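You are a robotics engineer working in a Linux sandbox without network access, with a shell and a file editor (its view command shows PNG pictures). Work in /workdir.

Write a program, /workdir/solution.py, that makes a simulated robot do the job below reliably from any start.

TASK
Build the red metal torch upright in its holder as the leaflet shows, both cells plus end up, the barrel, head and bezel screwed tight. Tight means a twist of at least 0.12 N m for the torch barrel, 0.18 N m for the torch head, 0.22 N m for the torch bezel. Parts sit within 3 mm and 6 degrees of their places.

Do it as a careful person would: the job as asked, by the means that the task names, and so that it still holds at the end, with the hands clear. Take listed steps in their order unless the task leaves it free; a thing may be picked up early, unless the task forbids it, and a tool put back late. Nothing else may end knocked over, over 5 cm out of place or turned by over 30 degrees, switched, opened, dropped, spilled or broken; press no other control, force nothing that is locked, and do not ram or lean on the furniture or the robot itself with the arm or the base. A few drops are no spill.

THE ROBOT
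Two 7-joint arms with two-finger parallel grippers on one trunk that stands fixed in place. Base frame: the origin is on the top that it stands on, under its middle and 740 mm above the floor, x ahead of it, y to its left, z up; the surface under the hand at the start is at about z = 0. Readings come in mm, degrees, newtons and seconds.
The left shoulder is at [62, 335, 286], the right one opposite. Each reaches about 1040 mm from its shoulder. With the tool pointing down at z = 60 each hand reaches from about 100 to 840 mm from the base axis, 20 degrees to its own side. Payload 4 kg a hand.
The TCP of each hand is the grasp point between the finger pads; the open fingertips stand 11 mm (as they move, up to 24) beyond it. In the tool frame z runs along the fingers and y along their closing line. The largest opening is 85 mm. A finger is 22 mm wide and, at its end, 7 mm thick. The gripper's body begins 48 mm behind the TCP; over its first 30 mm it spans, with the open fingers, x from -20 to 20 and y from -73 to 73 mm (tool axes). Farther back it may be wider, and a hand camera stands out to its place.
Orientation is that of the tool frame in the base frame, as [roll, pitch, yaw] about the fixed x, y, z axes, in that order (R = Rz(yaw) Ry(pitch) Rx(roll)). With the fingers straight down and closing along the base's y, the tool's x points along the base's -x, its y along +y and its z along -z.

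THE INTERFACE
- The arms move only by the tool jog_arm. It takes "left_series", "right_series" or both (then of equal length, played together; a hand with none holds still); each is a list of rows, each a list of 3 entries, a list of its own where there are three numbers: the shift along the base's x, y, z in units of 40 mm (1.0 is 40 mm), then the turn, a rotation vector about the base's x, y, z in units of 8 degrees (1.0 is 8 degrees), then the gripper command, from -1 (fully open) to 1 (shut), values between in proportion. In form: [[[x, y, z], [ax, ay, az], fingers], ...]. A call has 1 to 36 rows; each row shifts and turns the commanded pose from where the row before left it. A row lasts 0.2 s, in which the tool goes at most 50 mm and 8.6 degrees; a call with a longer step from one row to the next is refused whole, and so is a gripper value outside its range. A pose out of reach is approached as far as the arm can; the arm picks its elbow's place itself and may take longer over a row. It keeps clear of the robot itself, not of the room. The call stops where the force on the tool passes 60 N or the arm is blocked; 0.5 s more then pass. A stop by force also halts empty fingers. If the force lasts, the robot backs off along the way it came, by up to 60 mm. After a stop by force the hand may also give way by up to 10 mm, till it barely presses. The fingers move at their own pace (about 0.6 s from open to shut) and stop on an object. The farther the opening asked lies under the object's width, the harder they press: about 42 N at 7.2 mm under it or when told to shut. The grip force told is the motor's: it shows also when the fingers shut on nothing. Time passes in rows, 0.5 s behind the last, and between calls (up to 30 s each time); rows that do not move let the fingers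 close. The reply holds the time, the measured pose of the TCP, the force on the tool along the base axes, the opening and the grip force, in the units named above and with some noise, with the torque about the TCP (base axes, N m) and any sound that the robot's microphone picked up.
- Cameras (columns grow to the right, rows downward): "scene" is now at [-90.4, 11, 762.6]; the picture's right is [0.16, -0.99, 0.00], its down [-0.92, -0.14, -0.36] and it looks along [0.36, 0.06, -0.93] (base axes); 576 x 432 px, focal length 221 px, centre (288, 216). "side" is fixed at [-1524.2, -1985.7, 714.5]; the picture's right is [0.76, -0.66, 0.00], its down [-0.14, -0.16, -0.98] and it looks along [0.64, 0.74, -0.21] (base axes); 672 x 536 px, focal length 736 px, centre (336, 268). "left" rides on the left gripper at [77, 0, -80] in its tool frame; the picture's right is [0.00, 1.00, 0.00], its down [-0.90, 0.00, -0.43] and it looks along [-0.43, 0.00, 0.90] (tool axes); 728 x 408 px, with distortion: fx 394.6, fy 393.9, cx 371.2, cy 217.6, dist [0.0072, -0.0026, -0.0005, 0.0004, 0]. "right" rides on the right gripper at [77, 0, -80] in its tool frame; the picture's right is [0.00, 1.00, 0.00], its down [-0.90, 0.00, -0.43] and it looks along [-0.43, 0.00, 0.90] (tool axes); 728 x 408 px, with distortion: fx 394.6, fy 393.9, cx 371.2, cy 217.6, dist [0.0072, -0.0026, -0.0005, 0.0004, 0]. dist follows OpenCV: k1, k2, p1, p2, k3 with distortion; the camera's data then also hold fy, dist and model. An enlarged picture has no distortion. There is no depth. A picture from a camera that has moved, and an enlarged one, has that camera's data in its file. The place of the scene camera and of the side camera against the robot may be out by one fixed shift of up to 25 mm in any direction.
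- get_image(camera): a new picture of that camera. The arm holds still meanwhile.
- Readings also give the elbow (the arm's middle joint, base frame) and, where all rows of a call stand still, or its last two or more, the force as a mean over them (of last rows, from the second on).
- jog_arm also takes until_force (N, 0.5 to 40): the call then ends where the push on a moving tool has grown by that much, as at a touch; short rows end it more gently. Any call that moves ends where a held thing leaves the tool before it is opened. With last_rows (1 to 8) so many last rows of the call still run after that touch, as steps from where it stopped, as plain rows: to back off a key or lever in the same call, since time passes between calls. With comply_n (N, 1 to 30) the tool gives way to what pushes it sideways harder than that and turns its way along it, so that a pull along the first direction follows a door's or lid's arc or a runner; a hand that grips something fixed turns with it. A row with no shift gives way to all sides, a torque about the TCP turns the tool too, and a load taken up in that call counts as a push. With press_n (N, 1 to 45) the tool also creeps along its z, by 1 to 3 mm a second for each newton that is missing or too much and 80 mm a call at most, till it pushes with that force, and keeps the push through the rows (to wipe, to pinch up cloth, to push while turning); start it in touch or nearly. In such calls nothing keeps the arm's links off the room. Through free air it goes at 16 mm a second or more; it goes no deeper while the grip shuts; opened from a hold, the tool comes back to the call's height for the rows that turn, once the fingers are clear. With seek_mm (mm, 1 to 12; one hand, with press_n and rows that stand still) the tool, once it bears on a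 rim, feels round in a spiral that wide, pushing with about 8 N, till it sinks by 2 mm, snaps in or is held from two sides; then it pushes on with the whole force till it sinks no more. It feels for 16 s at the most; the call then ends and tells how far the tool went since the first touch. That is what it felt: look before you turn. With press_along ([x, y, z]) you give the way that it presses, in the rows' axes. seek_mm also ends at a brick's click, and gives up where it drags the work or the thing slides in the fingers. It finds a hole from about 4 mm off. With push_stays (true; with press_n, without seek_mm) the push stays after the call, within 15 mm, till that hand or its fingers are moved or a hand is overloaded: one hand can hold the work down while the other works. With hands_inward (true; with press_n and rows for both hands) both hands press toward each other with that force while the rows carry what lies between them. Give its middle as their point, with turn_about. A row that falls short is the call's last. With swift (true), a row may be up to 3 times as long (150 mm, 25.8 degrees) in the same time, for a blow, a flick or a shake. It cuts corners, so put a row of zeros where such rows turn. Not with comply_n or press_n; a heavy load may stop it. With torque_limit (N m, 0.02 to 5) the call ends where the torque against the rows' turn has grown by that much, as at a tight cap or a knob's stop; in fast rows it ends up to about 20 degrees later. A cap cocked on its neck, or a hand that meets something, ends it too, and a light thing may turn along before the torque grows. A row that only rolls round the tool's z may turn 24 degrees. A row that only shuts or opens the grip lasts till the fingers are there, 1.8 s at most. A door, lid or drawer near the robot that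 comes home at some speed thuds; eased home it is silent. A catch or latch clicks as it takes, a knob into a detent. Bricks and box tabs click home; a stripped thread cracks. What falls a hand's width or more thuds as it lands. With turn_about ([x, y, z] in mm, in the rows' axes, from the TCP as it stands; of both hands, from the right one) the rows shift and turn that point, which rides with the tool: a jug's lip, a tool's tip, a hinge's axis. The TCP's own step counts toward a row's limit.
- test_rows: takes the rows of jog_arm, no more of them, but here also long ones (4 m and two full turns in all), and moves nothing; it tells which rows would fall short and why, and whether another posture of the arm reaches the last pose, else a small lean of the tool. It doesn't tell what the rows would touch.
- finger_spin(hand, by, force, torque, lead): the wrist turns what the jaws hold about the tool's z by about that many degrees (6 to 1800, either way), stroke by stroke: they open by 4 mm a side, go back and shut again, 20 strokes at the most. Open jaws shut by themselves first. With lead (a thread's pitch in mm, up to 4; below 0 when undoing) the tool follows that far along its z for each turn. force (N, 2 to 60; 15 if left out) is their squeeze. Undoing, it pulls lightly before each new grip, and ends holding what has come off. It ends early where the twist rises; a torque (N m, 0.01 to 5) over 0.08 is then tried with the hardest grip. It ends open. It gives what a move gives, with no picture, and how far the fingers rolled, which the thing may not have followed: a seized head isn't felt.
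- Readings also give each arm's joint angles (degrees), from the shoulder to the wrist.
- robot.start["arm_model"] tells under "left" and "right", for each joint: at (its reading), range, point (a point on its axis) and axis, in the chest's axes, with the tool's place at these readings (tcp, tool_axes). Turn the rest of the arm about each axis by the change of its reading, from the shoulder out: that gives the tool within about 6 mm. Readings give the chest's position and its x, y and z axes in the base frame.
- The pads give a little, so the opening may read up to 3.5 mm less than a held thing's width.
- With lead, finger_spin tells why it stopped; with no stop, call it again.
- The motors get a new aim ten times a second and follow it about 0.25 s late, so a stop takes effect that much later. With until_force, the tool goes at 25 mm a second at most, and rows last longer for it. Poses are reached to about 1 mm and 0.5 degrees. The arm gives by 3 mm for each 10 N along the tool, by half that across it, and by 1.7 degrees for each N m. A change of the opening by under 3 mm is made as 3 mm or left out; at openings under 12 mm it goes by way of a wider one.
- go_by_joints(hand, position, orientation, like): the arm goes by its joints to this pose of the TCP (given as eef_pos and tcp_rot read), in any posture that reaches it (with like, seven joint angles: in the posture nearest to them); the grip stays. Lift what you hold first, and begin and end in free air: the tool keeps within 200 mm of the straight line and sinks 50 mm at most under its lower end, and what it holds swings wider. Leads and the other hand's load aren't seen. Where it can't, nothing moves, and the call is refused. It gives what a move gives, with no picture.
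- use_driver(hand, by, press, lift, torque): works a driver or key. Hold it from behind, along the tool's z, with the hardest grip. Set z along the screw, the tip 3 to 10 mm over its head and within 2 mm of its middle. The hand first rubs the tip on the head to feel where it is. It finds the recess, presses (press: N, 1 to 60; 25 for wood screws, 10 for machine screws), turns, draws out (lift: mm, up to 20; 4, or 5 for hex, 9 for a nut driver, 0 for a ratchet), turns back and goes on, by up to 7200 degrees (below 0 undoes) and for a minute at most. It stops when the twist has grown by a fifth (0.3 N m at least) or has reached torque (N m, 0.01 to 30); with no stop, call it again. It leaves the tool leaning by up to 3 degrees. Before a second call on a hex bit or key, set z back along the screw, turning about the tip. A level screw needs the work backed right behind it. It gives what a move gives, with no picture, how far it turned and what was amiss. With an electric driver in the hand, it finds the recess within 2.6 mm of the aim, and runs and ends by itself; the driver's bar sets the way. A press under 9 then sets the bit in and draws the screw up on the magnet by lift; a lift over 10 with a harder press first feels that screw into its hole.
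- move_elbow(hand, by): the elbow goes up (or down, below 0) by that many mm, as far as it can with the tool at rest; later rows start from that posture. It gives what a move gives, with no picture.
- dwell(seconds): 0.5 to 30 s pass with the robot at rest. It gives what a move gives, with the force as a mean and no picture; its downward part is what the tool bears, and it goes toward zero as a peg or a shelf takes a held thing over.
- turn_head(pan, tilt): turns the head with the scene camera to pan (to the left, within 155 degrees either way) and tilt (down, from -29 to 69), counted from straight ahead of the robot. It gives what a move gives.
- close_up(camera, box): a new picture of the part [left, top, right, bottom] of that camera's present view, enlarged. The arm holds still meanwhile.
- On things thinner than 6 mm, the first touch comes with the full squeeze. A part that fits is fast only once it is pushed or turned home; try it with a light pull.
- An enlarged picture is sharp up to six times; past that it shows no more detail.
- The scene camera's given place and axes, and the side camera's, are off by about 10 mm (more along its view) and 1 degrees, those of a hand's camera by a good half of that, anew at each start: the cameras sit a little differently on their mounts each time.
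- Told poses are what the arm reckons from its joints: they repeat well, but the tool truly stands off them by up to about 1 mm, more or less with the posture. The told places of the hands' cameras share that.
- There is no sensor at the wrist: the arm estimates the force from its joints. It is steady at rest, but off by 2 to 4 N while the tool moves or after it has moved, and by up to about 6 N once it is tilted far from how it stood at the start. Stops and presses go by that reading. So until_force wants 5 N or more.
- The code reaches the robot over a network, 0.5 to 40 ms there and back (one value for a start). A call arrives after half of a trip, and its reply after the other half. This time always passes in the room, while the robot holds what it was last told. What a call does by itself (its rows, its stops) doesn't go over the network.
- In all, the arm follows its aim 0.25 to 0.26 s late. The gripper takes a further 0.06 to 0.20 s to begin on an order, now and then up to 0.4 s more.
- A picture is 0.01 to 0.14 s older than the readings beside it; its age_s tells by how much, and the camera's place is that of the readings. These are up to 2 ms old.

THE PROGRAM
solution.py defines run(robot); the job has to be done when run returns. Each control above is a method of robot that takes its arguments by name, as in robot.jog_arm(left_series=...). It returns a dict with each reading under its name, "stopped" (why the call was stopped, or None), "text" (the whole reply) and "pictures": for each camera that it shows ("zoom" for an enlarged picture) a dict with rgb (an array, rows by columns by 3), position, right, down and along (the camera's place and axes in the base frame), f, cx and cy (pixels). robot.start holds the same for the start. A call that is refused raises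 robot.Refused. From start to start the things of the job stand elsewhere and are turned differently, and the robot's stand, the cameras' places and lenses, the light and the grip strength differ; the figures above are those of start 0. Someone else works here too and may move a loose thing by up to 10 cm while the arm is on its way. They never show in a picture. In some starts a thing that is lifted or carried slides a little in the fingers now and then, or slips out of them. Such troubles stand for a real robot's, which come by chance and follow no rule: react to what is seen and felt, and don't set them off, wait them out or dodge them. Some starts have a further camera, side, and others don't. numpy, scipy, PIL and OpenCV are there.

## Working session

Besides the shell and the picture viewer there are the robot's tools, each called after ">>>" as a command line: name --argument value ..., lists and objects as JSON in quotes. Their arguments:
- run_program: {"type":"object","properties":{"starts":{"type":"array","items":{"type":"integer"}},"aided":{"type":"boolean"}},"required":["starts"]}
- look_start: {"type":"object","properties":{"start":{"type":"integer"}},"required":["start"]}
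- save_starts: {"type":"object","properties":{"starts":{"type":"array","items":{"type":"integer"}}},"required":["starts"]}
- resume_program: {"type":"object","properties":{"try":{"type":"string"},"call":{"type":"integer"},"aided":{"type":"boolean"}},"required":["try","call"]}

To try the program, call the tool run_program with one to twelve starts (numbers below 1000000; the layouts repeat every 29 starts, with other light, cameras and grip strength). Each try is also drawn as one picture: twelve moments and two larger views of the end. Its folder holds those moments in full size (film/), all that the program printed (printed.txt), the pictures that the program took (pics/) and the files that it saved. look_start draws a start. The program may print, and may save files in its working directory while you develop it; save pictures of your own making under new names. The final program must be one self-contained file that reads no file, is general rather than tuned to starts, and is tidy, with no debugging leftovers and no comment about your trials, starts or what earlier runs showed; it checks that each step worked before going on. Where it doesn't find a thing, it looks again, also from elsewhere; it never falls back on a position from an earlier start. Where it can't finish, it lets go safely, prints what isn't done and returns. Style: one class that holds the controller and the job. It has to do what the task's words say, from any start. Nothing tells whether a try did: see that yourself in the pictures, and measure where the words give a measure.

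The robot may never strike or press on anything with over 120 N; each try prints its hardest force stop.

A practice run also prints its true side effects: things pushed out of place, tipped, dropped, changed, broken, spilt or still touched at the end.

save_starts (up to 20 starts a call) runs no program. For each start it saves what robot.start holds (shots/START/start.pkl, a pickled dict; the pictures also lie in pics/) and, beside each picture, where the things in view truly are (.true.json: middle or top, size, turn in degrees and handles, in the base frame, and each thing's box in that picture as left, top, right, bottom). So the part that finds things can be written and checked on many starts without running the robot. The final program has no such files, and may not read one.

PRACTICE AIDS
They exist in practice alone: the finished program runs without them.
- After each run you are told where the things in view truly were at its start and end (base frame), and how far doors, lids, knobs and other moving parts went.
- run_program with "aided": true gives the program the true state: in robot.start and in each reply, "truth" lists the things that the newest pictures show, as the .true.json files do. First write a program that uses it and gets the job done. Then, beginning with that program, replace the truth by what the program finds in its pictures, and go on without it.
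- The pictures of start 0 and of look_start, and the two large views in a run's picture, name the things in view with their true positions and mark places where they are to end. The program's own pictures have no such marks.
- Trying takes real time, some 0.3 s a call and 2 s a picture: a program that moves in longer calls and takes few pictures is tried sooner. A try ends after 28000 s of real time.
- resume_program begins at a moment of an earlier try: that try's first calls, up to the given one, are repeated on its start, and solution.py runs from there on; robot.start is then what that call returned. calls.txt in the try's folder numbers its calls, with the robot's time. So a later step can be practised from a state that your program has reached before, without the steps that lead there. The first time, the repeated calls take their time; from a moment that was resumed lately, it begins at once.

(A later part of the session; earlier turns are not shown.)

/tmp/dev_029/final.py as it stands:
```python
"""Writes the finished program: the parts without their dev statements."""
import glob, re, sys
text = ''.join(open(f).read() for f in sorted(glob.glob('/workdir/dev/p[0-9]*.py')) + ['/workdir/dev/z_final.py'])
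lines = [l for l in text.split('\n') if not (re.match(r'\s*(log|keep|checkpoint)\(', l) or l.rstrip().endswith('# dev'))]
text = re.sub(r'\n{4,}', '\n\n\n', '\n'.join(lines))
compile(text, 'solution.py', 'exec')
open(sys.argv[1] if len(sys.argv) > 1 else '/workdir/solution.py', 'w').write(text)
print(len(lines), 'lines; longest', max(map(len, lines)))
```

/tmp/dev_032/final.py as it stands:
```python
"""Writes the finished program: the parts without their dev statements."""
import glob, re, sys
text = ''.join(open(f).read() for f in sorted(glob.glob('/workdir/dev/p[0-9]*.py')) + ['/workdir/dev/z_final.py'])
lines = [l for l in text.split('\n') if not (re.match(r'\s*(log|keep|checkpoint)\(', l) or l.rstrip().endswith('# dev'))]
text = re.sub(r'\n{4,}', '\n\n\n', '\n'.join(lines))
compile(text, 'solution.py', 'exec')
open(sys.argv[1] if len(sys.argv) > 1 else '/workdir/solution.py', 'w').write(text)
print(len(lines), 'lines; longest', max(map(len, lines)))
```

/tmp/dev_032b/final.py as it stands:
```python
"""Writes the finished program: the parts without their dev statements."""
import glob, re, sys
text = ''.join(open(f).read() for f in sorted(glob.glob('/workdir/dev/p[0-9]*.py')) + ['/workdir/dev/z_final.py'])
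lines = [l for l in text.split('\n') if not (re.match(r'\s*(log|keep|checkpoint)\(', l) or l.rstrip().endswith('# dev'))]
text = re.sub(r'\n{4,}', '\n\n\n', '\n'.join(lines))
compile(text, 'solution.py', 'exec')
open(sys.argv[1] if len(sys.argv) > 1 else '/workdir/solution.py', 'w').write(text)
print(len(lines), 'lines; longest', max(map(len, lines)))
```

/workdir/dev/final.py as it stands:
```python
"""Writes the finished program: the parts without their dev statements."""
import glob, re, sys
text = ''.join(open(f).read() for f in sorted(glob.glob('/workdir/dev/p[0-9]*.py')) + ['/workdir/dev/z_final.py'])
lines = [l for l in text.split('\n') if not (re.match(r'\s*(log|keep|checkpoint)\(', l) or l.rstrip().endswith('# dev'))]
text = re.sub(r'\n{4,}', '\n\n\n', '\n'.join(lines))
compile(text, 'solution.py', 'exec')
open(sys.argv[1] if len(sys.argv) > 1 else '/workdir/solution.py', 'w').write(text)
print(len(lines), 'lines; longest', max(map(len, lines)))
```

```bash
cd /workdir; sed -n 900,1310p /tmp/final.py
```

```text
        for hand in HANDS:
            lens, (p, R) = picture_from(robot.start["pictures"][hand]), self.pose(hand)
            lens.at, lens.axes = R.T @ (lens.at - p), R.T @ lens.axes
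            self.lens[hand] = lens
        self.fixed = list(MAST)
        for arm in self.arms.values():
            x, y, z = arm.shoulder
            self.fixed += [cylinder((x, y, 0), (x, y, z), 48), cylinder((x - 36, y, 0), (x - 36, y, 110), 32)]
        self.berth = BERTHS[0]
        self.room = None
        self.bulk = None
        self.views = []
        self.leaflets = []
        self.things = []
        self.phantoms = []
        self.stack = []
        self.tint = {}
        self.last_seen = {}
        self.holder = None
        self.setbacks = 0

    # ------------------------------------------------------------ readings and moves

    def call(self, control, **arguments):
        try:
            reply = getattr(self.robot, control)(**arguments)
        except self.robot.Refused as refusal:
            raise Refusal("%s was refused: %s" % (control, refusal))
        if "left_eef_pos" in reply:
            self.state = reply
        return reply

    def pose(self, hand):
        return (np.array(self.state[hand + "_eef_pos"], float),
                Rotation.from_euler("xyz", self.state[hand + "_tcp_rot"], degrees=True).as_matrix())

    def joints(self, hand):
        return np.array(self.state[hand + "_joint angles"], float)

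    def width(self, hand):
        return float(self.state[hand + "_grip_width"])

    def jog(self, hand, steps, **options):
        """Plays (shift, turn) steps; returns why the arm stopped early, or None."""
        fingers = float(np.clip(1 - self.opening[hand] / 42.5, -1, 1))
        rows = [[[float(v) / 40 for v in shift], [float(v) / 8 for v in turn], fingers] for shift, turn in steps]
        for first in range(0, len(rows), 36):
            stopped = self.call("jog_arm", **{hand + "_series": rows[first:first + 36]}, **options)["stopped"]
            if stopped:
                return stopped
        return None

    def move(self, hand, p, R=None, step=20.0, **options):
        """A straight move of the TCP, in rows of at most step."""
        at, frame = self.pose(hand)
        turn = Rotation.from_matrix((frame if R is None else R) @ frame.T).as_rotvec(degrees=True)
        n = int(max(1, np.ceil(np.linalg.norm(p - at) / step), np.ceil(np.linalg.norm(turn) / 6)))
        return self.jog(hand, [((p - at) / n, turn / n)] * n, **options)

    def set_fingers(self, hand, opening):
        self.opening[hand] = float(np.clip(opening, 0, 85))
        self.jog(hand, [(np.zeros(3), np.zeros(3))])

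    # ------------------------------------------------------------ keeping clear

    def robot_balls(self, hand, q=None, width=None):
        """Balls (x, y, z, radius) that fill this arm and its hand."""
        p, R, points, _ = forward(self.arms[hand], self.joints(hand) if q is None else q)
        width = self.width(hand) if width is None else width
        tool, (centres, radii) = np.vstack([finger_balls(width), body_balls(width)]), link_balls(points)
        return np.vstack([np.c_[tool[:, :3] @ R[0].T + p, tool[:, 3]], np.c_[centres[0], radii]])

    def screens(self, hand, q=None, width=None):
        """Balls for all of the robot that may stand between this hand's camera (or the head's) and the bench."""
        balls = [np.c_[c[:3] + np.linspace(-1, 1, int(2.5 * c[6] / c[7]) + 2)[:, None] * max(c[6] - c[7] / 2, 0) * c[3:6],
                       np.full(int(2.5 * c[6] / c[7]) + 2, 1.05 * c[7])] for c in self.fixed if c[7] < 100]
        for h in HANDS:
            own = self.robot_balls(h, q, width) if h == hand else self.robot_balls(h)
            balls.append(np.delete(own, len(finger_balls(0)), 0) if h == hand else own)
        return np.vstack(balls)

    def solids(self, skip=()):
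        return [c for thing in self.things if not any(thing is s for s in skip) for c in thing_cylinders(thing)]

    def room_distance(self, points):
        """Distance to the walls and to the bulky things on the bench."""
        low, high = self.room
        walls = np.minimum(points[..., :2] - low, high - points[..., :2]).min(-1)
        if self.bulk is None:
            return np.minimum(walls, points[..., 2] - TALLEST)
        index = np.round((points - BENCH[0, 0]) / [CELL, CELL, 2 * CELL]).astype(int)
        index = np.clip(index, 0, np.array(self.bulk.shape) - 1)
        above = np.maximum(points[..., 2] - (self.bulk.shape[2] - 1) * 2 * CELL, 0)
        bulk = self.bulk[index[..., 0], index[..., 1], index[..., 2]] + above
        return np.min([walls, bulk] + [leaflet_distance(points, leaflet) + 3 for leaflet in self.leaflets], 0)

    def clearance(self, hand, q, width, touch=(), load=None, other=PARKED, margin=0):
        """The room to spare round the arm in each posture (below 0: too close), with the other arm in its posture.

        The fingers may be at the things in touch; the hand and its load keep the margin besides."""
        spare = np.full(len(q), -1e3)
        good = ~np.isnan(q[:, 0])
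        if not good.any():
            return spare
        p, R, points, _ = forward(self.arms[hand], q[good])

        def placed(balls):
            return np.float32(p[:, None] + balls[:, :3] @ R.transpose(0, 2, 1)), balls[:, 3]

        def gap(a, ra, b, rb):
            return (np.linalg.norm(a[:, :, None] - b[:, None], axis=-1) - ra[:, None] - rb).min((1, 2))

        (body, rb), (links, rl) = placed(body_balls(width)), link_balls(points)
        tips, rt = placed(finger_balls(width) if load is None else np.vstack([finger_balls(width), load]))
        other = self.robot_balls(OTHER[hand], other)[len(finger_balls(0)):]
        links, upper = np.float32(links), slice(0, 5)
        gaps = [gap(body, rb, links[:, upper], rl[upper]) - 15, gap(tips, rt, links[:, upper], rl[upper]) - 15,
                gap(body[:, [0, 8, 14]], rb[[0, 8, 14]], links[:, 7:12], rl[7:12]) - 20]
        for centres, radii, reserve, solids, floor in ((tips, rt, 1 + margin, self.solids(touch), 50 if touch else 0),
                                                       (body, rb, 4 + margin, self.solids(), 0),
                                                       (links[:, 3:], rl[3:], 12, self.solids(), 0)):
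            near = np.minimum(cylinder_distance(centres, solids), self.room_distance(centres) - 3)
            near = np.minimum(near, cylinder_distance(centres, self.fixed) - self.berth)
            gaps += [(np.minimum(near, centres[..., 2] + floor) - radii).min(1) - reserve,
                     gap(centres, radii, np.float32(other[None, :, :3]), other[:, 3]) - 25]
        spare[good] = np.min(gaps, 0)
        return spare

    def route(self, hand, goal, margin):
        """Postures from the present one to the goal with clear straight lines in joint space between them."""
        arm, ends = self.arms[hand], np.array([self.joints(hand), goal])
        spare = functools.partial(self.clearance, hand, width=self.width(hand), load=self.load_balls(hand),
                                  other=self.joints(OTHER[hand]), margin=margin)
        at_ends, weights = spare(ends), np.array([1, 1, 1, 1, 0.7, 0.7, 0.3])

        def advance(a, b):
            """How far the arm gets from a toward b, and whether that is all the way."""
            line = np.linspace(a, b, int(np.abs((b - a) * weights).max() / 1.5) + 2)
            need = np.minimum(0, (at_ends - 2 + margin / 40 * np.abs(line[:, None] - ends).max(2)).min(1))
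            for first in range(0, len(line), 24):
                blocked = np.flatnonzero(spare(line[first:first + 24]) < need[first:first + 24])
                if len(blocked):
                    return line[max(first + blocked[0] - 3, 0)], False
            return b, True

        def grow(paths, target):
            nearest = min(paths, key=lambda path: np.linalg.norm((path[-1] - target) * weights))
            reached, whole = advance(nearest[-1], target)
            paths.append(nearest + [reached])
            return whole

        def aim(tries):
            shares = self.rng.random(7) if tries % 3 else self.rng.random()
            scatter = self.rng.normal(0, 8 + tries / 8, 7) - self.rng.random() * np.array([0, 25, 0, 20, 0, 0, 0])
            return np.clip(ends[0] + shares * (goal - ends[0]) + scatter, arm.low + 10, arm.high - 10)

        if advance(*ends)[1]:
            return [goal]
        trees = [[[end]] for end in ends]
        p, R, _, _ = forward(arm, ends)
        for tree, raised in zip(trees, follow(arm, ends, p + 100 * UP, R, 6)):
            if not np.isnan(raised[0]):
                grow(tree, raised)
        for tries in range(500):
            grow(trees[tries % 2], aim(tries))
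            if grow(trees[1 - tries % 2], trees[tries % 2][-1][-1]):
                break
        else:
            raise Setback("no clear way for the %s arm" % hand)
        path = trees[0][-1] + trees[1][-1][-2::-1]
        for _ in range(3):
            path = [q for a, b in zip(path, path[1:]) for q in np.linspace(a, b, 3, endpoint=False)] + [path[-1]]
            short, k = [path[0]], 0
            while k < len(path) - 1:
                k = next((n for n in range(len(path) - 1, k + 1, -1) if advance(path[k], path[n])[1]), k + 1)
                short.append(path[k])
            path = short[::-1]
        return path[-2::-1]

    def glide(self, hand, goal):
        """A straight line in joint space, in pieces that are nearly straight for the tool too."""
        arm, start = self.arms[hand], self.joints(hand)
        ends = forward(arm, np.linspace(start, goal, 3))[0]
        pieces = int(np.sqrt(np.linalg.norm(ends[1] - (ends[0] + ends[2]) / 2) / 35)) + 1
        for q in np.linspace(start, goal, pieces + 1)[1:]:
            p, R, _, _ = forward(arm, q)
            reply = self.call("go_by_joints", hand=hand, position=p[0].tolist(), like=q.tolist(),
                              orientation=Rotation.from_matrix(R[0]).as_euler("xyz", degrees=True).tolist())
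            if reply["stopped"]:
                raise Setback("the %s arm was stopped: %s" % (hand, reply["stopped"]))

    def travel(self, hand, goal):
        """Takes the arm through free air to this posture; by a wider way if the robot finds one too close."""
        for margin in (10, 30, 55):
            try:
                for target in self.route(hand, goal, margin) if np.abs(goal - self.joints(hand)).max() > 0.5 else ():
                    self.glide(hand, target)
                return
            except Refusal as refusal:
                print(refusal)
        raise Setback("the %s arm is not let through" % hand)

    def travel_to_any(self, hand, goals):
        """Travels to the first of these postures that can be reached; returns its index."""
        for index, goal in enumerate(goals[:5]):
            try:
                self.travel(hand, goal)
                return index
            except Setback as setback:
                print(setback)
                if self.load[hand] and not self.holding(hand):
                    raise
        raise Setback("the %s arm reaches none of the poses" % hand)

    def parked(self, hand):
        return np.abs(self.joints(hand) - PARKED).max() < 10

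    def park(self, hand):
        """Stands the arm up over its own base, above the other arm's work."""
        if not self.parked(hand):
            self.travel_to_any(hand, [PARKED + [0, lean, 0, 0, 0, 0, 0] for lean in (0, 6, -6)])

    def take_turn(self, hand):
        """Gives the bench to this hand."""
        self.park(OTHER[hand])

    # ------------------------------------------------------------ cameras

    def camera_at(self, hand, p, R):
        """The hand's camera with the tool at this pose."""
        lens = self.lens[hand]
        return shifted_camera(changed(lens, at=p + R @ lens.at, axes=R @ lens.axes), self.correction[hand])

    def corrected(self, picture):
        """The picture with the camera where it is now known to sit."""
        camera = shifted_camera(picture.told, self.correction[picture.hand])
        return changed(picture, at=camera.at, axes=camera.axes)

    def snap(self, hand, point=None, radius=None):
        """A picture from the hand's camera: all of its view, or enlarged round a point."""
        if point is None:
            shot = self.call("get_image", camera=hand)["pictures"][hand]
        else:
            camera = self.camera_at(hand, *self.pose(hand))
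            size = np.array(camera.rgb.shape[1::-1])
            half = size * np.clip(1.1 * camera.focal[1] * radius / ((point - camera.at) @ camera.axes[:, 2]) / size[1],
                                  1 / 12, 0.45)
            middle = np.clip(project(camera, point), half, size - half)
            box = np.r_[np.ceil(middle - half), np.floor(middle + half)].astype(int).tolist()
            shot = self.call("close_up", camera=hand, box=box)["pictures"]["zoom"]
        told = picture_from(shot)
        told = changed(told, hand=hand, screens=self.screens(hand))
        return self.corrected(changed(told, told=told))

    # ------------------------------------------------------------ the bench

    def find_room(self):
        """The arms keep over the bench or where the robot already stood, for walls may adjoin it."""
        self.call("turn_head", pan=0, tilt=69)
        mat = np.zeros(BENCH.shape[:2], bool)
        for shot in (self.robot.start["pictures"]["scene"], self.call("get_image", camera="scene")["pictures"]["scene"]):
            mat |= bench_view(changed(picture_from(shot), screens=np.zeros((0, 4))))[1]
        self.stood = np.vstack([self.robot_balls(h) for h in HANDS] + [[*MAST[2][:3], 70]])
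        self.set_room(mat, 15)

    def set_room(self, mat, doubt):
        seen = BENCH[cv2.morphologyEx(np.uint8(mat), cv2.MORPH_OPEN, disc(3)) > 0][:, :2]
        if not len(seen):
            raise Setback("the bench is not seen")
        self.bench = np.percentile(seen, [0.3, 99.7], axis=0)
        low = np.minimum(self.bench[0] + doubt, (self.stood[:, :2] - self.stood[:, 3:]).min(0) - 16)
        high = np.maximum(self.bench[1] - doubt, (self.stood[:, :2] + self.stood[:, 3:]).max(0) + 16)
        self.room = (low, high)

    def lookouts(self, hand, heights=(430, 520), count=500):
        """Random clear postures from which the hand's camera looks down on the bench."""
        side = np.sign(self.arms[hand].shoulder[1])
        eye = np.c_[self.rng.uniform(-60, 480, count), side * self.rng.uniform(-150, 800, count),
                    self.rng.uniform(*heights, count)]
        R = tool_frame(self.rng.uniform(-180, 180, count), self.rng.uniform(5, 35, count))
        q = inverse(self.arms[hand], eye - R @ self.lens[hand].at, R, self.rng.normal(0, 12, count))
        return q[self.clearance(hand, q, 85, margin=12) > 3]

    def cover(self, hand, spots, wanted, enough):
        """Yields pictures from lookouts, chosen one by one to show as much as possible of what is still wanted."""
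        self.set_fingers(hand, 85)
        q = self.lookouts(hand)
        shown = np.zeros((len(q), len(spots)), bool)
        for k, (p, R) in enumerate(zip(*forward(self.arms[hand], q)[:2])):
            camera = self.camera_at(hand, p, R)
            steep = unit(camera.at - spots)[:, 2] > 0.8
            shown[k] = in_frame(camera, project(camera, spots), 25) & steep
            shown[k, shown[k]] = ~screened(camera.at, spots[shown[k]], self.screens(hand, q[k], 85) + [0, 0, 0, 8])
        while len(q):
            gain = shown @ wanted
            k = np.argmax(gain / (1 + np.abs(q - self.joints(hand)).max(1) / 500))
            if gain[k] < enough:
                return
            try:
                self.take_turn(hand)
                self.travel(hand, q[k])
            except Setback as setback:
                print(setback)
            else:
                wanted[shown[k]] *= 0.25
                yield self.snap(hand)
            q, shown = np.delete(q, k, 0), np.delete(shown, k, 0)

    def survey(self):
        """Looks over the bench with both hands' cameras."""
        x, y = grid(np.arange(max(self.bench[0, 0], -80), min(self.bench[1, 0], 440), 30),
                    np.arange(max(self.bench[0, 1], -720), min(self.bench[1, 1], 820), 30))
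        spots = np.c_[x, y, 0 * x]
        spots = spots[cylinder_distance(spots + 20 * UP, self.fixed) > 15]
        wanted = np.ones(len(spots))
        for hand in HANDS:
            own = np.sign(self.arms[hand].shoulder[1]) * spots[:, 1] > -30
            mine = wanted * own if hand == HANDS[0] else wanted
            for picture in self.cover(hand, spots, mine, 22):
                self.views.append(picture)
            wanted = np.where(own, mine, wanted)

    def take_stock(self):
        """Finds the leaflets, the parts and whatever else stands on the bench in the survey's pictures."""
        pictures = [self.corrected(picture) for picture in self.views]
        shown, bare, paper = np.array([bench_view(picture) for picture in pictures]).swapaxes(0, 1)
        self.set_room(bare.any(0), 0)
        count = np.maximum(shown.sum(0), 1)
        self.leaflets = [leaflet for leaflet in find_leaflets(bare.sum(0) / count, paper.sum(0) / count)
                         if self.on_bench(leaflet.at + 40 * leaflet.R[:, 0], 0)]
        backs = [(leaflet.at + LEAFLET.deep * leaflet.R[:, 0])[:2] for leaflet in self.leaflets]
        self.bench = np.percentile(np.vstack([self.bench, *backs]), [0, 100], axis=0)
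        self.things = []
        for thing in self.plausible(gather(pictures, AS_LAID_OUT)):
            missing = len(self.named(thing.name)) < 1 + (thing.name == "cell")
            if missing and not any(coincide(thing, other) for other in self.things):
                self.things.append(thing)
        for thing in self.things:
            self.raise_onto_plate(thing)
        for hand in HANDS:
            tints_seen = [mat_tint(picture.rgb) for picture in pictures if picture.hand == hand]
            self.tint[hand] = np.median([tint for tint in tints_seen if tint is not None], 0)
        self.map_bulk(pictures, shown, bare)

    def raise_onto_plate(self, thing):
        """A part that stands over the plate of the holder or of the peg stands on it."""
        for plate in self.named("holder") + self.named("peg"):
            piece, offset = PIECES[plate.name][0], (thing.at - plate.at) @ plate.R
            if thing.name in GRIP_HEIGHT and upright(thing) and (
                    np.abs(offset[:2] / [1, piece.stretch]) < WIDTH[plate.name] / 2).all():
                thing.at[2] = PLATE

    def on_bench(self, points, margin):
        return ((points[..., :2] > self.bench[0] + margin) & (points[..., :2] < self.bench[1] - margin)).all(-1)

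    def named(self, name):
        return [thing for thing in self.things if thing.name == name]

    def plausible(self, things):
        return [thing for thing in things if thing.fit > 0.3 and self.on_bench(thing.at, 0)
                and cylinder_distance(on_axis(thing, 0.5), self.fixed) > 0
                and all(leaflet_distance(thing.at * [1, 1, 0], leaflet) > 0 for leaflet in self.leaflets)]

    def map_bulk(self, pictures, shown, bare):
        """Carves the room that other things take up: every ray that ends on the mat or on a known part is free."""
        free = np.zeros(BENCH.shape[:2] + (len(LEVELS) + 1,), bool)
        free[..., -1] = True
        known = np.vstack([filling(thing) for thing in self.things] + [[0, 0, -100, 0]]) + [0, 0, 0, 9]
        for picture, seen, through in zip(pictures, shown, bare.copy()):
            through[seen] |= screened(picture.at, BENCH[seen], known)
            through = cv2.morphologyEx(np.uint8(through), cv2.MORPH_CLOSE, disc(1))
            eye = (picture.at - BENCH[0, 0])[1::-1] / CELL
            for k, z in enumerate(LEVELS[LEVELS < picture.at[2] - 60]):
                scale = 1 - z / picture.at[2]
                shrink = np.c_[scale * np.eye(2), (1 - scale) * eye]
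                free[..., k] |= cv2.warpAffine(through, shrink, through.shape[::-1], flags=cv2.INTER_NEAREST) > 0
        foot = self.on_bench(BENCH, 12) & ~free[..., 0] & (cylinder_distance(BENCH + 20 * UP, self.fixed) > 25)
        mapped = np.zeros_like(foot)
        for leaflet in self.leaflets:
            back, along, _ = np.moveaxis((BENCH - leaflet.at) @ leaflet.R, -1, 0)
            mapped |= (back > -60) & (np.abs(along) < LEAFLET.half + np.where(back < 40, 50, 8))
        tall = cv2.dilate(cv2.morphologyEx(np.uint8(foot & ~mapped), cv2.MORPH_OPEN, disc(28 / CELL)), disc(40 / CELL))
        low = cv2.dilate(cv2.morphologyEx(np.uint8(foot & shown.any(0)), cv2.MORPH_OPEN, disc(12 / CELL)), disc(2))
        height = np.where(mapped, 0, np.maximum(tall * TALLEST, low * 60.0))
        taken = ~free & (np.r_[LEVELS, TALLEST] < height[..., None])
        self.bulk = np.float32(ndimage.distance_transform_edt(~taken, (CELL, CELL, 2 * CELL))) - CELL

    def vantages(self, hand, point, radius, distance, tilts=(-5, 35), count=400):
        """Clear postures, nearest first, from which the hand's camera has a free view of a ball round the point."""
        lens, width = self.lens[hand], self.width(hand)
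        R = tool_frame(self.rng.uniform(-180, 180, count), self.rng.uniform(*tilts, count))
        sight = unit(np.c_[self.rng.uniform(-0.25, 0.25, count), self.rng.uniform(-0.25, 0.1, count), np.ones(count)])
        reach = self.rng.uniform(*distance, count)[:, None]
        p = point - np.einsum("nij,nj->ni", R, lens.at + reach * sight @ lens.axes.T)
        q = inverse(self.arms[hand], p, R, self.rng.normal(0, 15, count))
        q = q[self.clearance(hand, q, width, load=self.load_balls(hand), margin=15) > 3]
        q = q[np.argsort(np.abs(q - self.joints(hand)).max(1))]
        return np.array([posture for posture in q if self.sees(hand, posture, width, point, radius)]).reshape(-1, 7)

    def sees(self, hand, q, width, point, radius):
        p, R, _, _ = forward(self.arms[hand], q)
        camera = self.camera_at(hand, p[0], R[0])
        rim = point + radius * np.array([(0, 0), (1, 0), (0, 1), (-1, 0), (0, -1)]) @ camera.axes[:, :2].T
        return in_frame(camera, project(camera, rim), 8).all() and not screened(
            camera.at, rim, self.screens(hand, q, width)).any()

    # ------------------------------------------------------------ measuring

    def pictures_of(self, hand, thing, count):
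        """Enlarged pictures of the thing from this many different sides."""
        self.take_turn(hand)
```

```bash
cd /workdir; sed -n 1310,1640p /tmp/final.py
```

```text
        self.take_turn(hand)
        middle, radius = on_axis(thing, 0.6), (45 if thing.name == "holder" else span(thing.name)) + 8
        pictures, taken = [], []
        for tilts, distance in (((0, 30), (170, 230)), ((-30, 0), (150, 220)), ((10, 45), (130, 190)),
                                ((-30, 10), (130, 180)), ((-10, 30), (130, 300)))[:count]:
            q = self.vantages(hand, middle, radius, distance, tilts, 700)
            if not len(q):
                q = self.vantages(hand, middle, radius, (130, 300), (-30, 50), 1500)
            p, R, _, _ = forward(self.arms[hand], q)
            sides = np.hstack([R[:, :, 1], 2 * unit(p + R @ self.lens[hand].at - middle)])
            alike = (sides @ np.array(taken).T).max(1) if taken else 0
            order = np.argsort(alike + np.abs(q - self.joints(hand)).max(1) / 250)
            taken.append(sides[order[self.travel_to_any(hand, q[order])]])
            pictures.append(self.snap(hand, middle, radius + 10))
        return pictures

    def around(self, thing):
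        """What may hide a part of the thing."""
        others = [other for other in self.things if other is not thing and np.linalg.norm(other.at - thing.at) < 200]
        return others + [self.held(hand) for hand in HANDS if self.load[hand]]

    def calibrate(self, hand, holder):
        """Finds how the hand's camera really sits, from views of the holder from all round it."""
        self.correction[hand], found = fit_mount(self.pictures_of(hand, holder, 5), holder, self.around(holder))
        holder.at, holder.R = found.at, found.R

    def held(self, hand):
        return out_of_frame(*self.pose(hand), self.load[hand])

    def measure(self, hand, thing, search, doubt=(5, 0.6, 0.01)):
        """The thing's pose as an enlarged picture from here shows it."""
        picture, others = self.snap(hand, on_axis(thing, 0.7), span(thing.name) + search + 3), self.around(thing)
        seen = best_fit(picture, thing, doubt, search, others)
        seen.likeness = likeness(picture, seen, self.tint[hand], others)[0]
        return seen

    def judge(self, pictures, guess, search, others):
        """The pose that the pictures show, sought from this guess, with a 'merit' to set against other guesses."""
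        seen = joint_fit(pictures, guess, search, others)
        seen.likeness, patches = np.mean([likeness(picture, seen, self.tint[picture.hand], others) for picture in pictures], 0)
        seen.merit = seen.fit + 0.4 * patches - 0.12 * max(abs(lowest(seen) - lowest(guess)) - 2, 0)
        return seen

    def study(self, thing, search=12):
        """The thing's pose, from the hand that sees it from three sides. On the bench it may be any way up."""
        for hand in sorted(HANDS, key=lambda h: self.parked(h) * 150 + abs(np.linalg.norm(self.arms[h].shoulder - thing.at) - 450)):
            try:
                pictures = self.pictures_of(hand, thing, 3)
            except Setback as setback:
                print(setback)
                continue
            judge = functools.partial(self.judge, pictures, search=search, others=self.around(thing))
            found = [judge(thing)]
            found[0].merit += 0.15
            if apart(thing, self.holder) > 15:
                found.append(judge(end_for_end(thing)))
                if not any(map(convincing, found)) and max(seen.likeness for seen in found) > -0.7:
                    found += [judge(resting(thing.name, lie, spin, on_axis(thing, 0.5)))
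                              for lie in lies(thing.name) for spin in spins(thing.name, lie)[::2 if lie % 180 else 24]]
            seen = max(found, key=lambda seen: seen.merit)
            if apart(thing, self.holder) > 15 and seen.fit < 0.6 and seen.likeness > 0.2:
                seen = max([seen] + [judge(propped(seen, spin)) for spin in range(0, 360, 45)], key=lambda seen: seen.merit)
            return seen
        print("no hand gets a good view of the %s" % thing.name)
        return changed(thing, fit=0, likeness=0)

    def confirm(self, thing):
        """Studies a loose thing and keeps it in mind at its true pose, or forgets it if it is not there."""
        seen = self.study(thing)
        if not convincing(seen):
            self.forget(thing)
            self.phantoms.append(thing)
            return False
        thing.at, thing.R, thing.studied = seen.at, seen.R, True
        if abs(lean_of(seen) - 90) > 87.5:
            thing.R = Rotation.align_vectors(UP * np.sign(seen.R[2, 2]), seen.R[:, 2])[0].as_matrix() @ seen.R
        self.things = [other for other in self.things if getattr(other, "studied", True)
                       or not (coincide(other, thing) or other.name == thing.name != "cell")]
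        return True

    def loose_parts(self, name):
        return [thing for thing in self.named(name) if not any(thing is part for part in self.stack)]

    def forget(self, thing):
        self.things = [other for other in self.things if other is not thing]
        self.last_seen[thing.name] = on_axis(thing, 0.5)

    def look_round(self, picture, lost=None):
        """Notes the parts that the picture shows in new places. A lost part may lie any way up and pass for another."""
        tall = [filling(thing) + [0, 0, 0, 4] for thing in self.things if on_axis(thing, 1)[2] > 70]
        picture = changed(picture, screens=np.vstack([picture.screens, *tall]))
        ways_up = [(lost, lie) for lie in lies(lost) if lost]
        sightings = spot_things(picture, AS_LAID_OUT + ways_up[1:]) + (spot_things(picture, ways_up) if lost else [])
        for thing in self.plausible(sightings):
            rivals = [other for other in self.things if thing.name != lost or getattr(other, "studied", True)]
            rivals += [other for other in self.things + self.phantoms if other.name == thing.name]
            if thing.fit > 0.6 and thing.name in GRIP_HEIGHT and not any(coincide(thing, other) for other in rivals):
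                self.raise_onto_plate(thing)
                self.things.append(changed(thing, studied=False))

    def find(self, step):
        """A loose part for this step. If none is known, it is sought where it was last seen, on the torch and all over."""
        name = step.name

        def known():
            while self.loose_parts(name):
                thing = self.loose_parts(name)[0]
                if getattr(thing, "studied", upright(thing)) or self.confirm(thing):
                    return True
            return False

        for radius in (140, 320, 2000, 2000):
            if known():
                break
            self.phantoms = [phantom for phantom in self.phantoms if phantom.name != name]
            spots = BENCH[::8, ::8].reshape(-1, 3)
            spots = spots[self.on_bench(spots, 10) & (cylinder_distance(spots + 20 * UP, self.fixed) > 15)]
            last = self.last_seen.get(name, self.holder.at)
            away = np.linalg.norm((spots - last)[:, :2], axis=1)
            spots, wanted = spots[away < radius], np.exp(-away[away < radius] / 400)
            if radius > 320 or (last[2] > 20 and np.linalg.norm((last - self.holder.at)[:2]) < 20):
                self.things.append(changed(self.seat(step, step.rest), studied=False))
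            for hand in sorted(HANDS, key=lambda h: np.linalg.norm(self.arms[h].shoulder - spots.mean(0))):
                pictures = self.cover(hand, spots, wanted, min(4, wanted.sum() / 12))
                while not known() and (picture := next(pictures, None)):
                    self.look_round(picture, name)
        if not known():
            raise Setback("the %s is nowhere to be seen" % name)
        return self.loose_parts(name)[0]

    # ------------------------------------------------------------ planning grips

    def descent_room(self, hand, q, low, R, hover, opening, touch, load):
        """The room to spare as the hand goes from each posture to hover above low, and then straight down."""
        arm = self.arms[hand]
        spare, over = np.full(len(q), 1e3), low + hover[:, None] * UP
        start = forward(arm, np.nan_to_num(q))[0]
        for p, carrying in ((over, load), (low, None), ((low + over) / 2, None), ((start + over) / 2, load),
                            ((3 * low + over) / 4, None), ((start + 3 * over) / 4, load)):
            q = follow(arm, np.where(spare[:, None] > 0, q, np.nan), p, R)
            spare = np.minimum(spare, self.clearance(hand, q, opening, touch, carrying))
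        return spare

    def approaches(self, hand, grip, thing, hovers, opening, touch, look=True):
        """Ways to bring the hand down to its grip on the thing, each from a posture that looks at it as well as may be."""
        arm = self.arms[hand]
        sides, swivel = grid(azimuths(thing, grip), (0, -25, 25, -50, 50, -75, 75))
        low, R = tool_poses(thing, grip, sides)
        fits = self.clearance(hand, inverse(arm, low, R, swivel), opening, touch) > -6
        fits = np.flatnonzero(np.isin(sides, sides[fits]))
        if not len(fits):
            return []
        index, hover = grid(fits, hovers)
        low, R, swivel = (values[index.astype(int)] for values in (low, R, swivel))
        load, heading = filling(into_frame(low[0], R[0], thing)), level_heading(R)
        high = low + (max(hovers) + 15) * UP
        eye = high + R @ self.lens[hand].at - on_axis(thing, 0.5 + 0.5 * round(thing.R[2, 2]) * on_end(thing))
        lean = np.degrees(np.arctan2((R[:, :, 2] * heading).sum(1), -R[:, 2, 2]))
        back = (eye * heading).sum(1) - eye[:, 2] * np.tan(np.radians(np.clip(0, 12 - lean, 20 - lean)))
        for skimp in (0, 0.5, 1) if look else (0,):
            q = inverse(arm, high - look * (1 - skimp) * np.clip(back, -60, 80)[:, None] * heading, R, swivel)
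            spare = self.clearance(hand, q, opening, touch[:1], load) - 4
            k = np.flatnonzero(spare > 0)
            if len(k):
                spare[k] = np.minimum(spare[k], self.descent_room(hand, q[k], low[k], R[k], hover[k], opening, touch, load))
            if (spare > 0).any():
                break
        cost = (np.maximum(8 - spare, 0) * 4 + np.maximum(15 - joint_room(arm, q), 0) + np.abs(swivel) / 5 + 80 * skimp
                + (max(hovers) - hover) / 4 + self.rng.random(len(q)) * 5 * min(self.setbacks, 6))
        return [Record(q=q[k], low=low[k], R=R[k], cost=cost[k], hover=hover[k], opening=opening)
                for k in np.flatnonzero(spare > 0)]

    def plan_carry(self, thing, goals, touch=()):
        """The best hand, grip and approaches to take the thing to one of the goals, on what is in touch or on the bench."""
        best, lifts = None, (60,) if thing.at[2] > 4 and upright(thing) else (60, 20)
        beside = [thing] + self.stack * int(apart(thing, self.holder) < 30)
        for grip in grips_on(thing):
            width = grip.widths[1]
            for hand in HANDS if best is None or grip.cost + 20 < best.cost else ():
                picks = next(filter(None, (self.approaches(hand, grip, thing, lifts, width + gap, beside)
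                                           for gap in (14, 7))), [])
                for goal in goals if picks else ():
                    hover = max([on_axis(t, 1)[2] - goal.at[2] for t in touch], default=25) + 12
                    puts = self.approaches(hand, grip, goal, [hover], width + 7, [thing, *touch], bool(touch))
                    for pick in picks if puts else ():
                        costs = [put.cost + np.abs(put.q - pick.q).max() / 8 for put in puts]
                        cost = (grip.cost + pick.cost + min(costs) + np.abs(pick.q - self.joints(hand)).max() / 12
                                + 3 * (width + 14 - pick.opening) + getattr(goal, "cost", 0))
                        if best is None or cost < best.cost:
                            best = Record(cost=cost, hand=hand, grip=grip, pick=pick, beside=beside, goal=goal,
                                          puts=[puts[k] for k in np.argsort(costs)])
                    if puts:
                        break
        return best

    def free_places(self, thing, room):
        """Places on the bench with this much room round them, well apart, the handiest for the work first."""
        places = BENCH[::4, ::4].reshape(-1, 3)
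        places = places[self.on_bench(places, room + 30) & (places[:, 0] > 0) & (places[:, 0] < 440)]
        near = np.minimum(cylinder_distance(places + 5 * UP, self.solids([thing]) + self.fixed),
                          self.room_distance(places + 5 * UP) - 25)
        shoulders = np.array([arm.shoulder[:2] for arm in self.arms.values()])
        awkward = [np.maximum(np.abs(np.linalg.norm(points[..., None, :2] - shoulders, axis=-1) - 460) - 120, 0)
                   for points in (places, self.holder.at)]
        cost = ((awkward[0] + awkward[1]).min(1) + np.linalg.norm(places - self.holder.at, axis=1) / 5
                - np.minimum(near, room + 40) + np.maximum(150 - cylinder_distance(places, self.fixed), 0))
        chosen = []
        for place in places[near > room][np.argsort(cost[near > room])]:
            if len(chosen) < 8 and all(np.linalg.norm(place - other) > 70 for other in chosen):
                chosen.append(place)
        return chosen

    def plan_halfway(self, thing, seat, touch):
        """A carry that leaves the thing on the bench where it is easier to take on from."""
        name, others = thing.name, self.things
        stands = [resting(name, 0, 0, place) for place in self.free_places(thing, RADIUS[name] + 25)]
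        try:
            self.things = [other for other in others if other is not thing]
            stands = [stand for stand in stands if self.plan_carry(stand, [seat], touch)][:4]
        finally:
            self.things = others
        plan = self.plan_carry(thing, stands)
        for lie in () if upright(thing) else RELEASE.get(name, (90,)):
            goals = [resting(name, lie, spin, place)
                     for place in self.free_places(thing, span(name) + 15)[:3] for spin in range(0, 360, 45)]
            while plan is None and (option := self.plan_carry(thing, goals)):
                goals = [goal for goal in goals if goal is not option.goal]
                plan = option if self.plan_carry(option.goal, stands[:2]) else None
        return plan

    def plan_move(self, thing, seat):
        """The next carry on the thing's way to its seat."""
        for berth in BERTHS:
            self.berth = berth
            plan = self.plan_carry(thing, [seat], self.stack) if upright(thing) else None
            plan = plan or self.plan_halfway(thing, seat, self.stack)
            if plan:
                return plan
        self.berth = BERTHS[0]
        return None

    # ------------------------------------------------------------ taking and putting

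    def settle(self, hand, p, R):
        """Moves straight to the pose and corrects what is left."""
        for _ in range(3):
            if self.move(hand, p, R, 15):
                raise Setback("the %s hand was stopped on its way" % hand)
            at, frame = self.pose(hand)
            if np.linalg.norm(at - p) < 0.3 and Rotation.from_matrix(R @ frame.T).magnitude() < 0.004:
                return

    def lower(self, hand, height, force=6.0, step=1.0):
        """Goes straight down till the TCP is at this height or the hand meets something; returns whether it did."""
        for again in range(4):
            before = self.pose(hand)[0][2]
            n = int(np.ceil((before - height) / step))
            if n < 1 or not self.jog(hand, [((height - before) / n * UP, np.zeros(3))] * n, until_force=force):
                return False
            if (again and before - self.pose(hand)[0][2] < 1.5) or (self.load[hand] and not self.holding(hand)):
                break
            step = min(step, 1.0)
        return True

    def rise(self, hand, height):
        """Goes straight up till the TCP is at this height."""
        for _ in range(3):
            p = self.pose(hand)[0]
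            if p[2] > height - 1 or not self.move(hand, np.r_[p[:2], height], step=12):
                return

    def load_balls(self, hand):
        return filling(self.load[hand]) if self.load[hand] else None

    def holding(self, hand):
        return self.width(hand) > self.opening[hand] + 1.5

    def close_in(self, hand, thing, grip, way, touch):
        """Looks at the thing from this approach and brings the open fingers down round it; returns that pose."""
        self.take_turn(hand)
        self.set_fingers(hand, way.opening)
        self.travel(hand, way.q)
        seen = self.measure(hand, thing, 10 if on_end(thing) else 4)
        self.look_round(self.snap(hand))
        if not convincing(seen):
            thing.studied = False
            raise Setback("the %s is not where it was" % thing.name)
        thing.at, thing.R = np.r_[seen.at[:2], thing.at[2]], seen.R
        places, frames = tool_poses(thing, grip, azimuths(thing, grip))
        k = np.argmax((frames * way.R).sum((1, 2)))
        if self.descent_room(hand, self.joints(hand)[None], places[[k]], frames[[k]], np.array([way.hover]),
                             way.opening, touch, None)[0] < -2:
            raise Setback("there is less room round the %s than it seemed" % thing.name)
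        p, R = places[k], frames[k]
        self.settle(hand, p + way.hover * UP, R)
        seen = self.measure(hand, thing, 3)
        if not convincing(seen) or apart(seen, thing) > 3:
            thing.studied = False
            raise Setback("the %s has moved" % thing.name)
        if self.lower(hand, p[2], 8, 3) and self.pose(hand)[0][2] > p[2] + 2:
            self.rise(hand, p[2] + way.hover)
            thing.studied = False
            raise Setback("the fingers met something on their way to the %s" % thing.name)
        self.settle(hand, p, R)
        return p, R

    def take(self, thing, plan):
        hand, way = plan.hand, plan.pick
        p, R = self.close_in(hand, thing, plan.grip, way, plan.beside)
        self.set_fingers(hand, grip_opening(thing.name))
        if not plan.grip.widths[0] - 3.2 < self.width(hand) < plan.grip.widths[1] + 2:
            self.set_fingers(hand, way.opening)
            self.rise(hand, p[2] + way.hover)
            thing.studied = False
            raise Setback("the %s does not sit in the fingers as it should" % thing.name)
        self.forget(thing)
        self.load[hand] = changed(into_frame(p, R, thing), grip=plan.grip, width=self.width(hand), origin=thing)
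        self.load[hand].image = self.view_load(hand, self.load[hand], 1.5)
        self.rise(hand, p[2] + way.hover)
        self.check_load(hand)

    def view_load(self, hand, expected, search):
        """The held part in the tool's frame as the camera shows it, sought that far from its expected pose."""
        p, R = self.pose(hand)
        seen = out_of_frame(p, R, expected)
        picture = self.snap(hand, on_axis(seen, 0.7), min(span(seen.name), 60) + 8)
        for reach in (search, 0):
            seen = fit_edges(picture, seen, [1.5, 0.7, 1.5, 0.3, 1.5, 0.3], reach, R)
        seen = into_frame(p, R, seen)
        return seen
```

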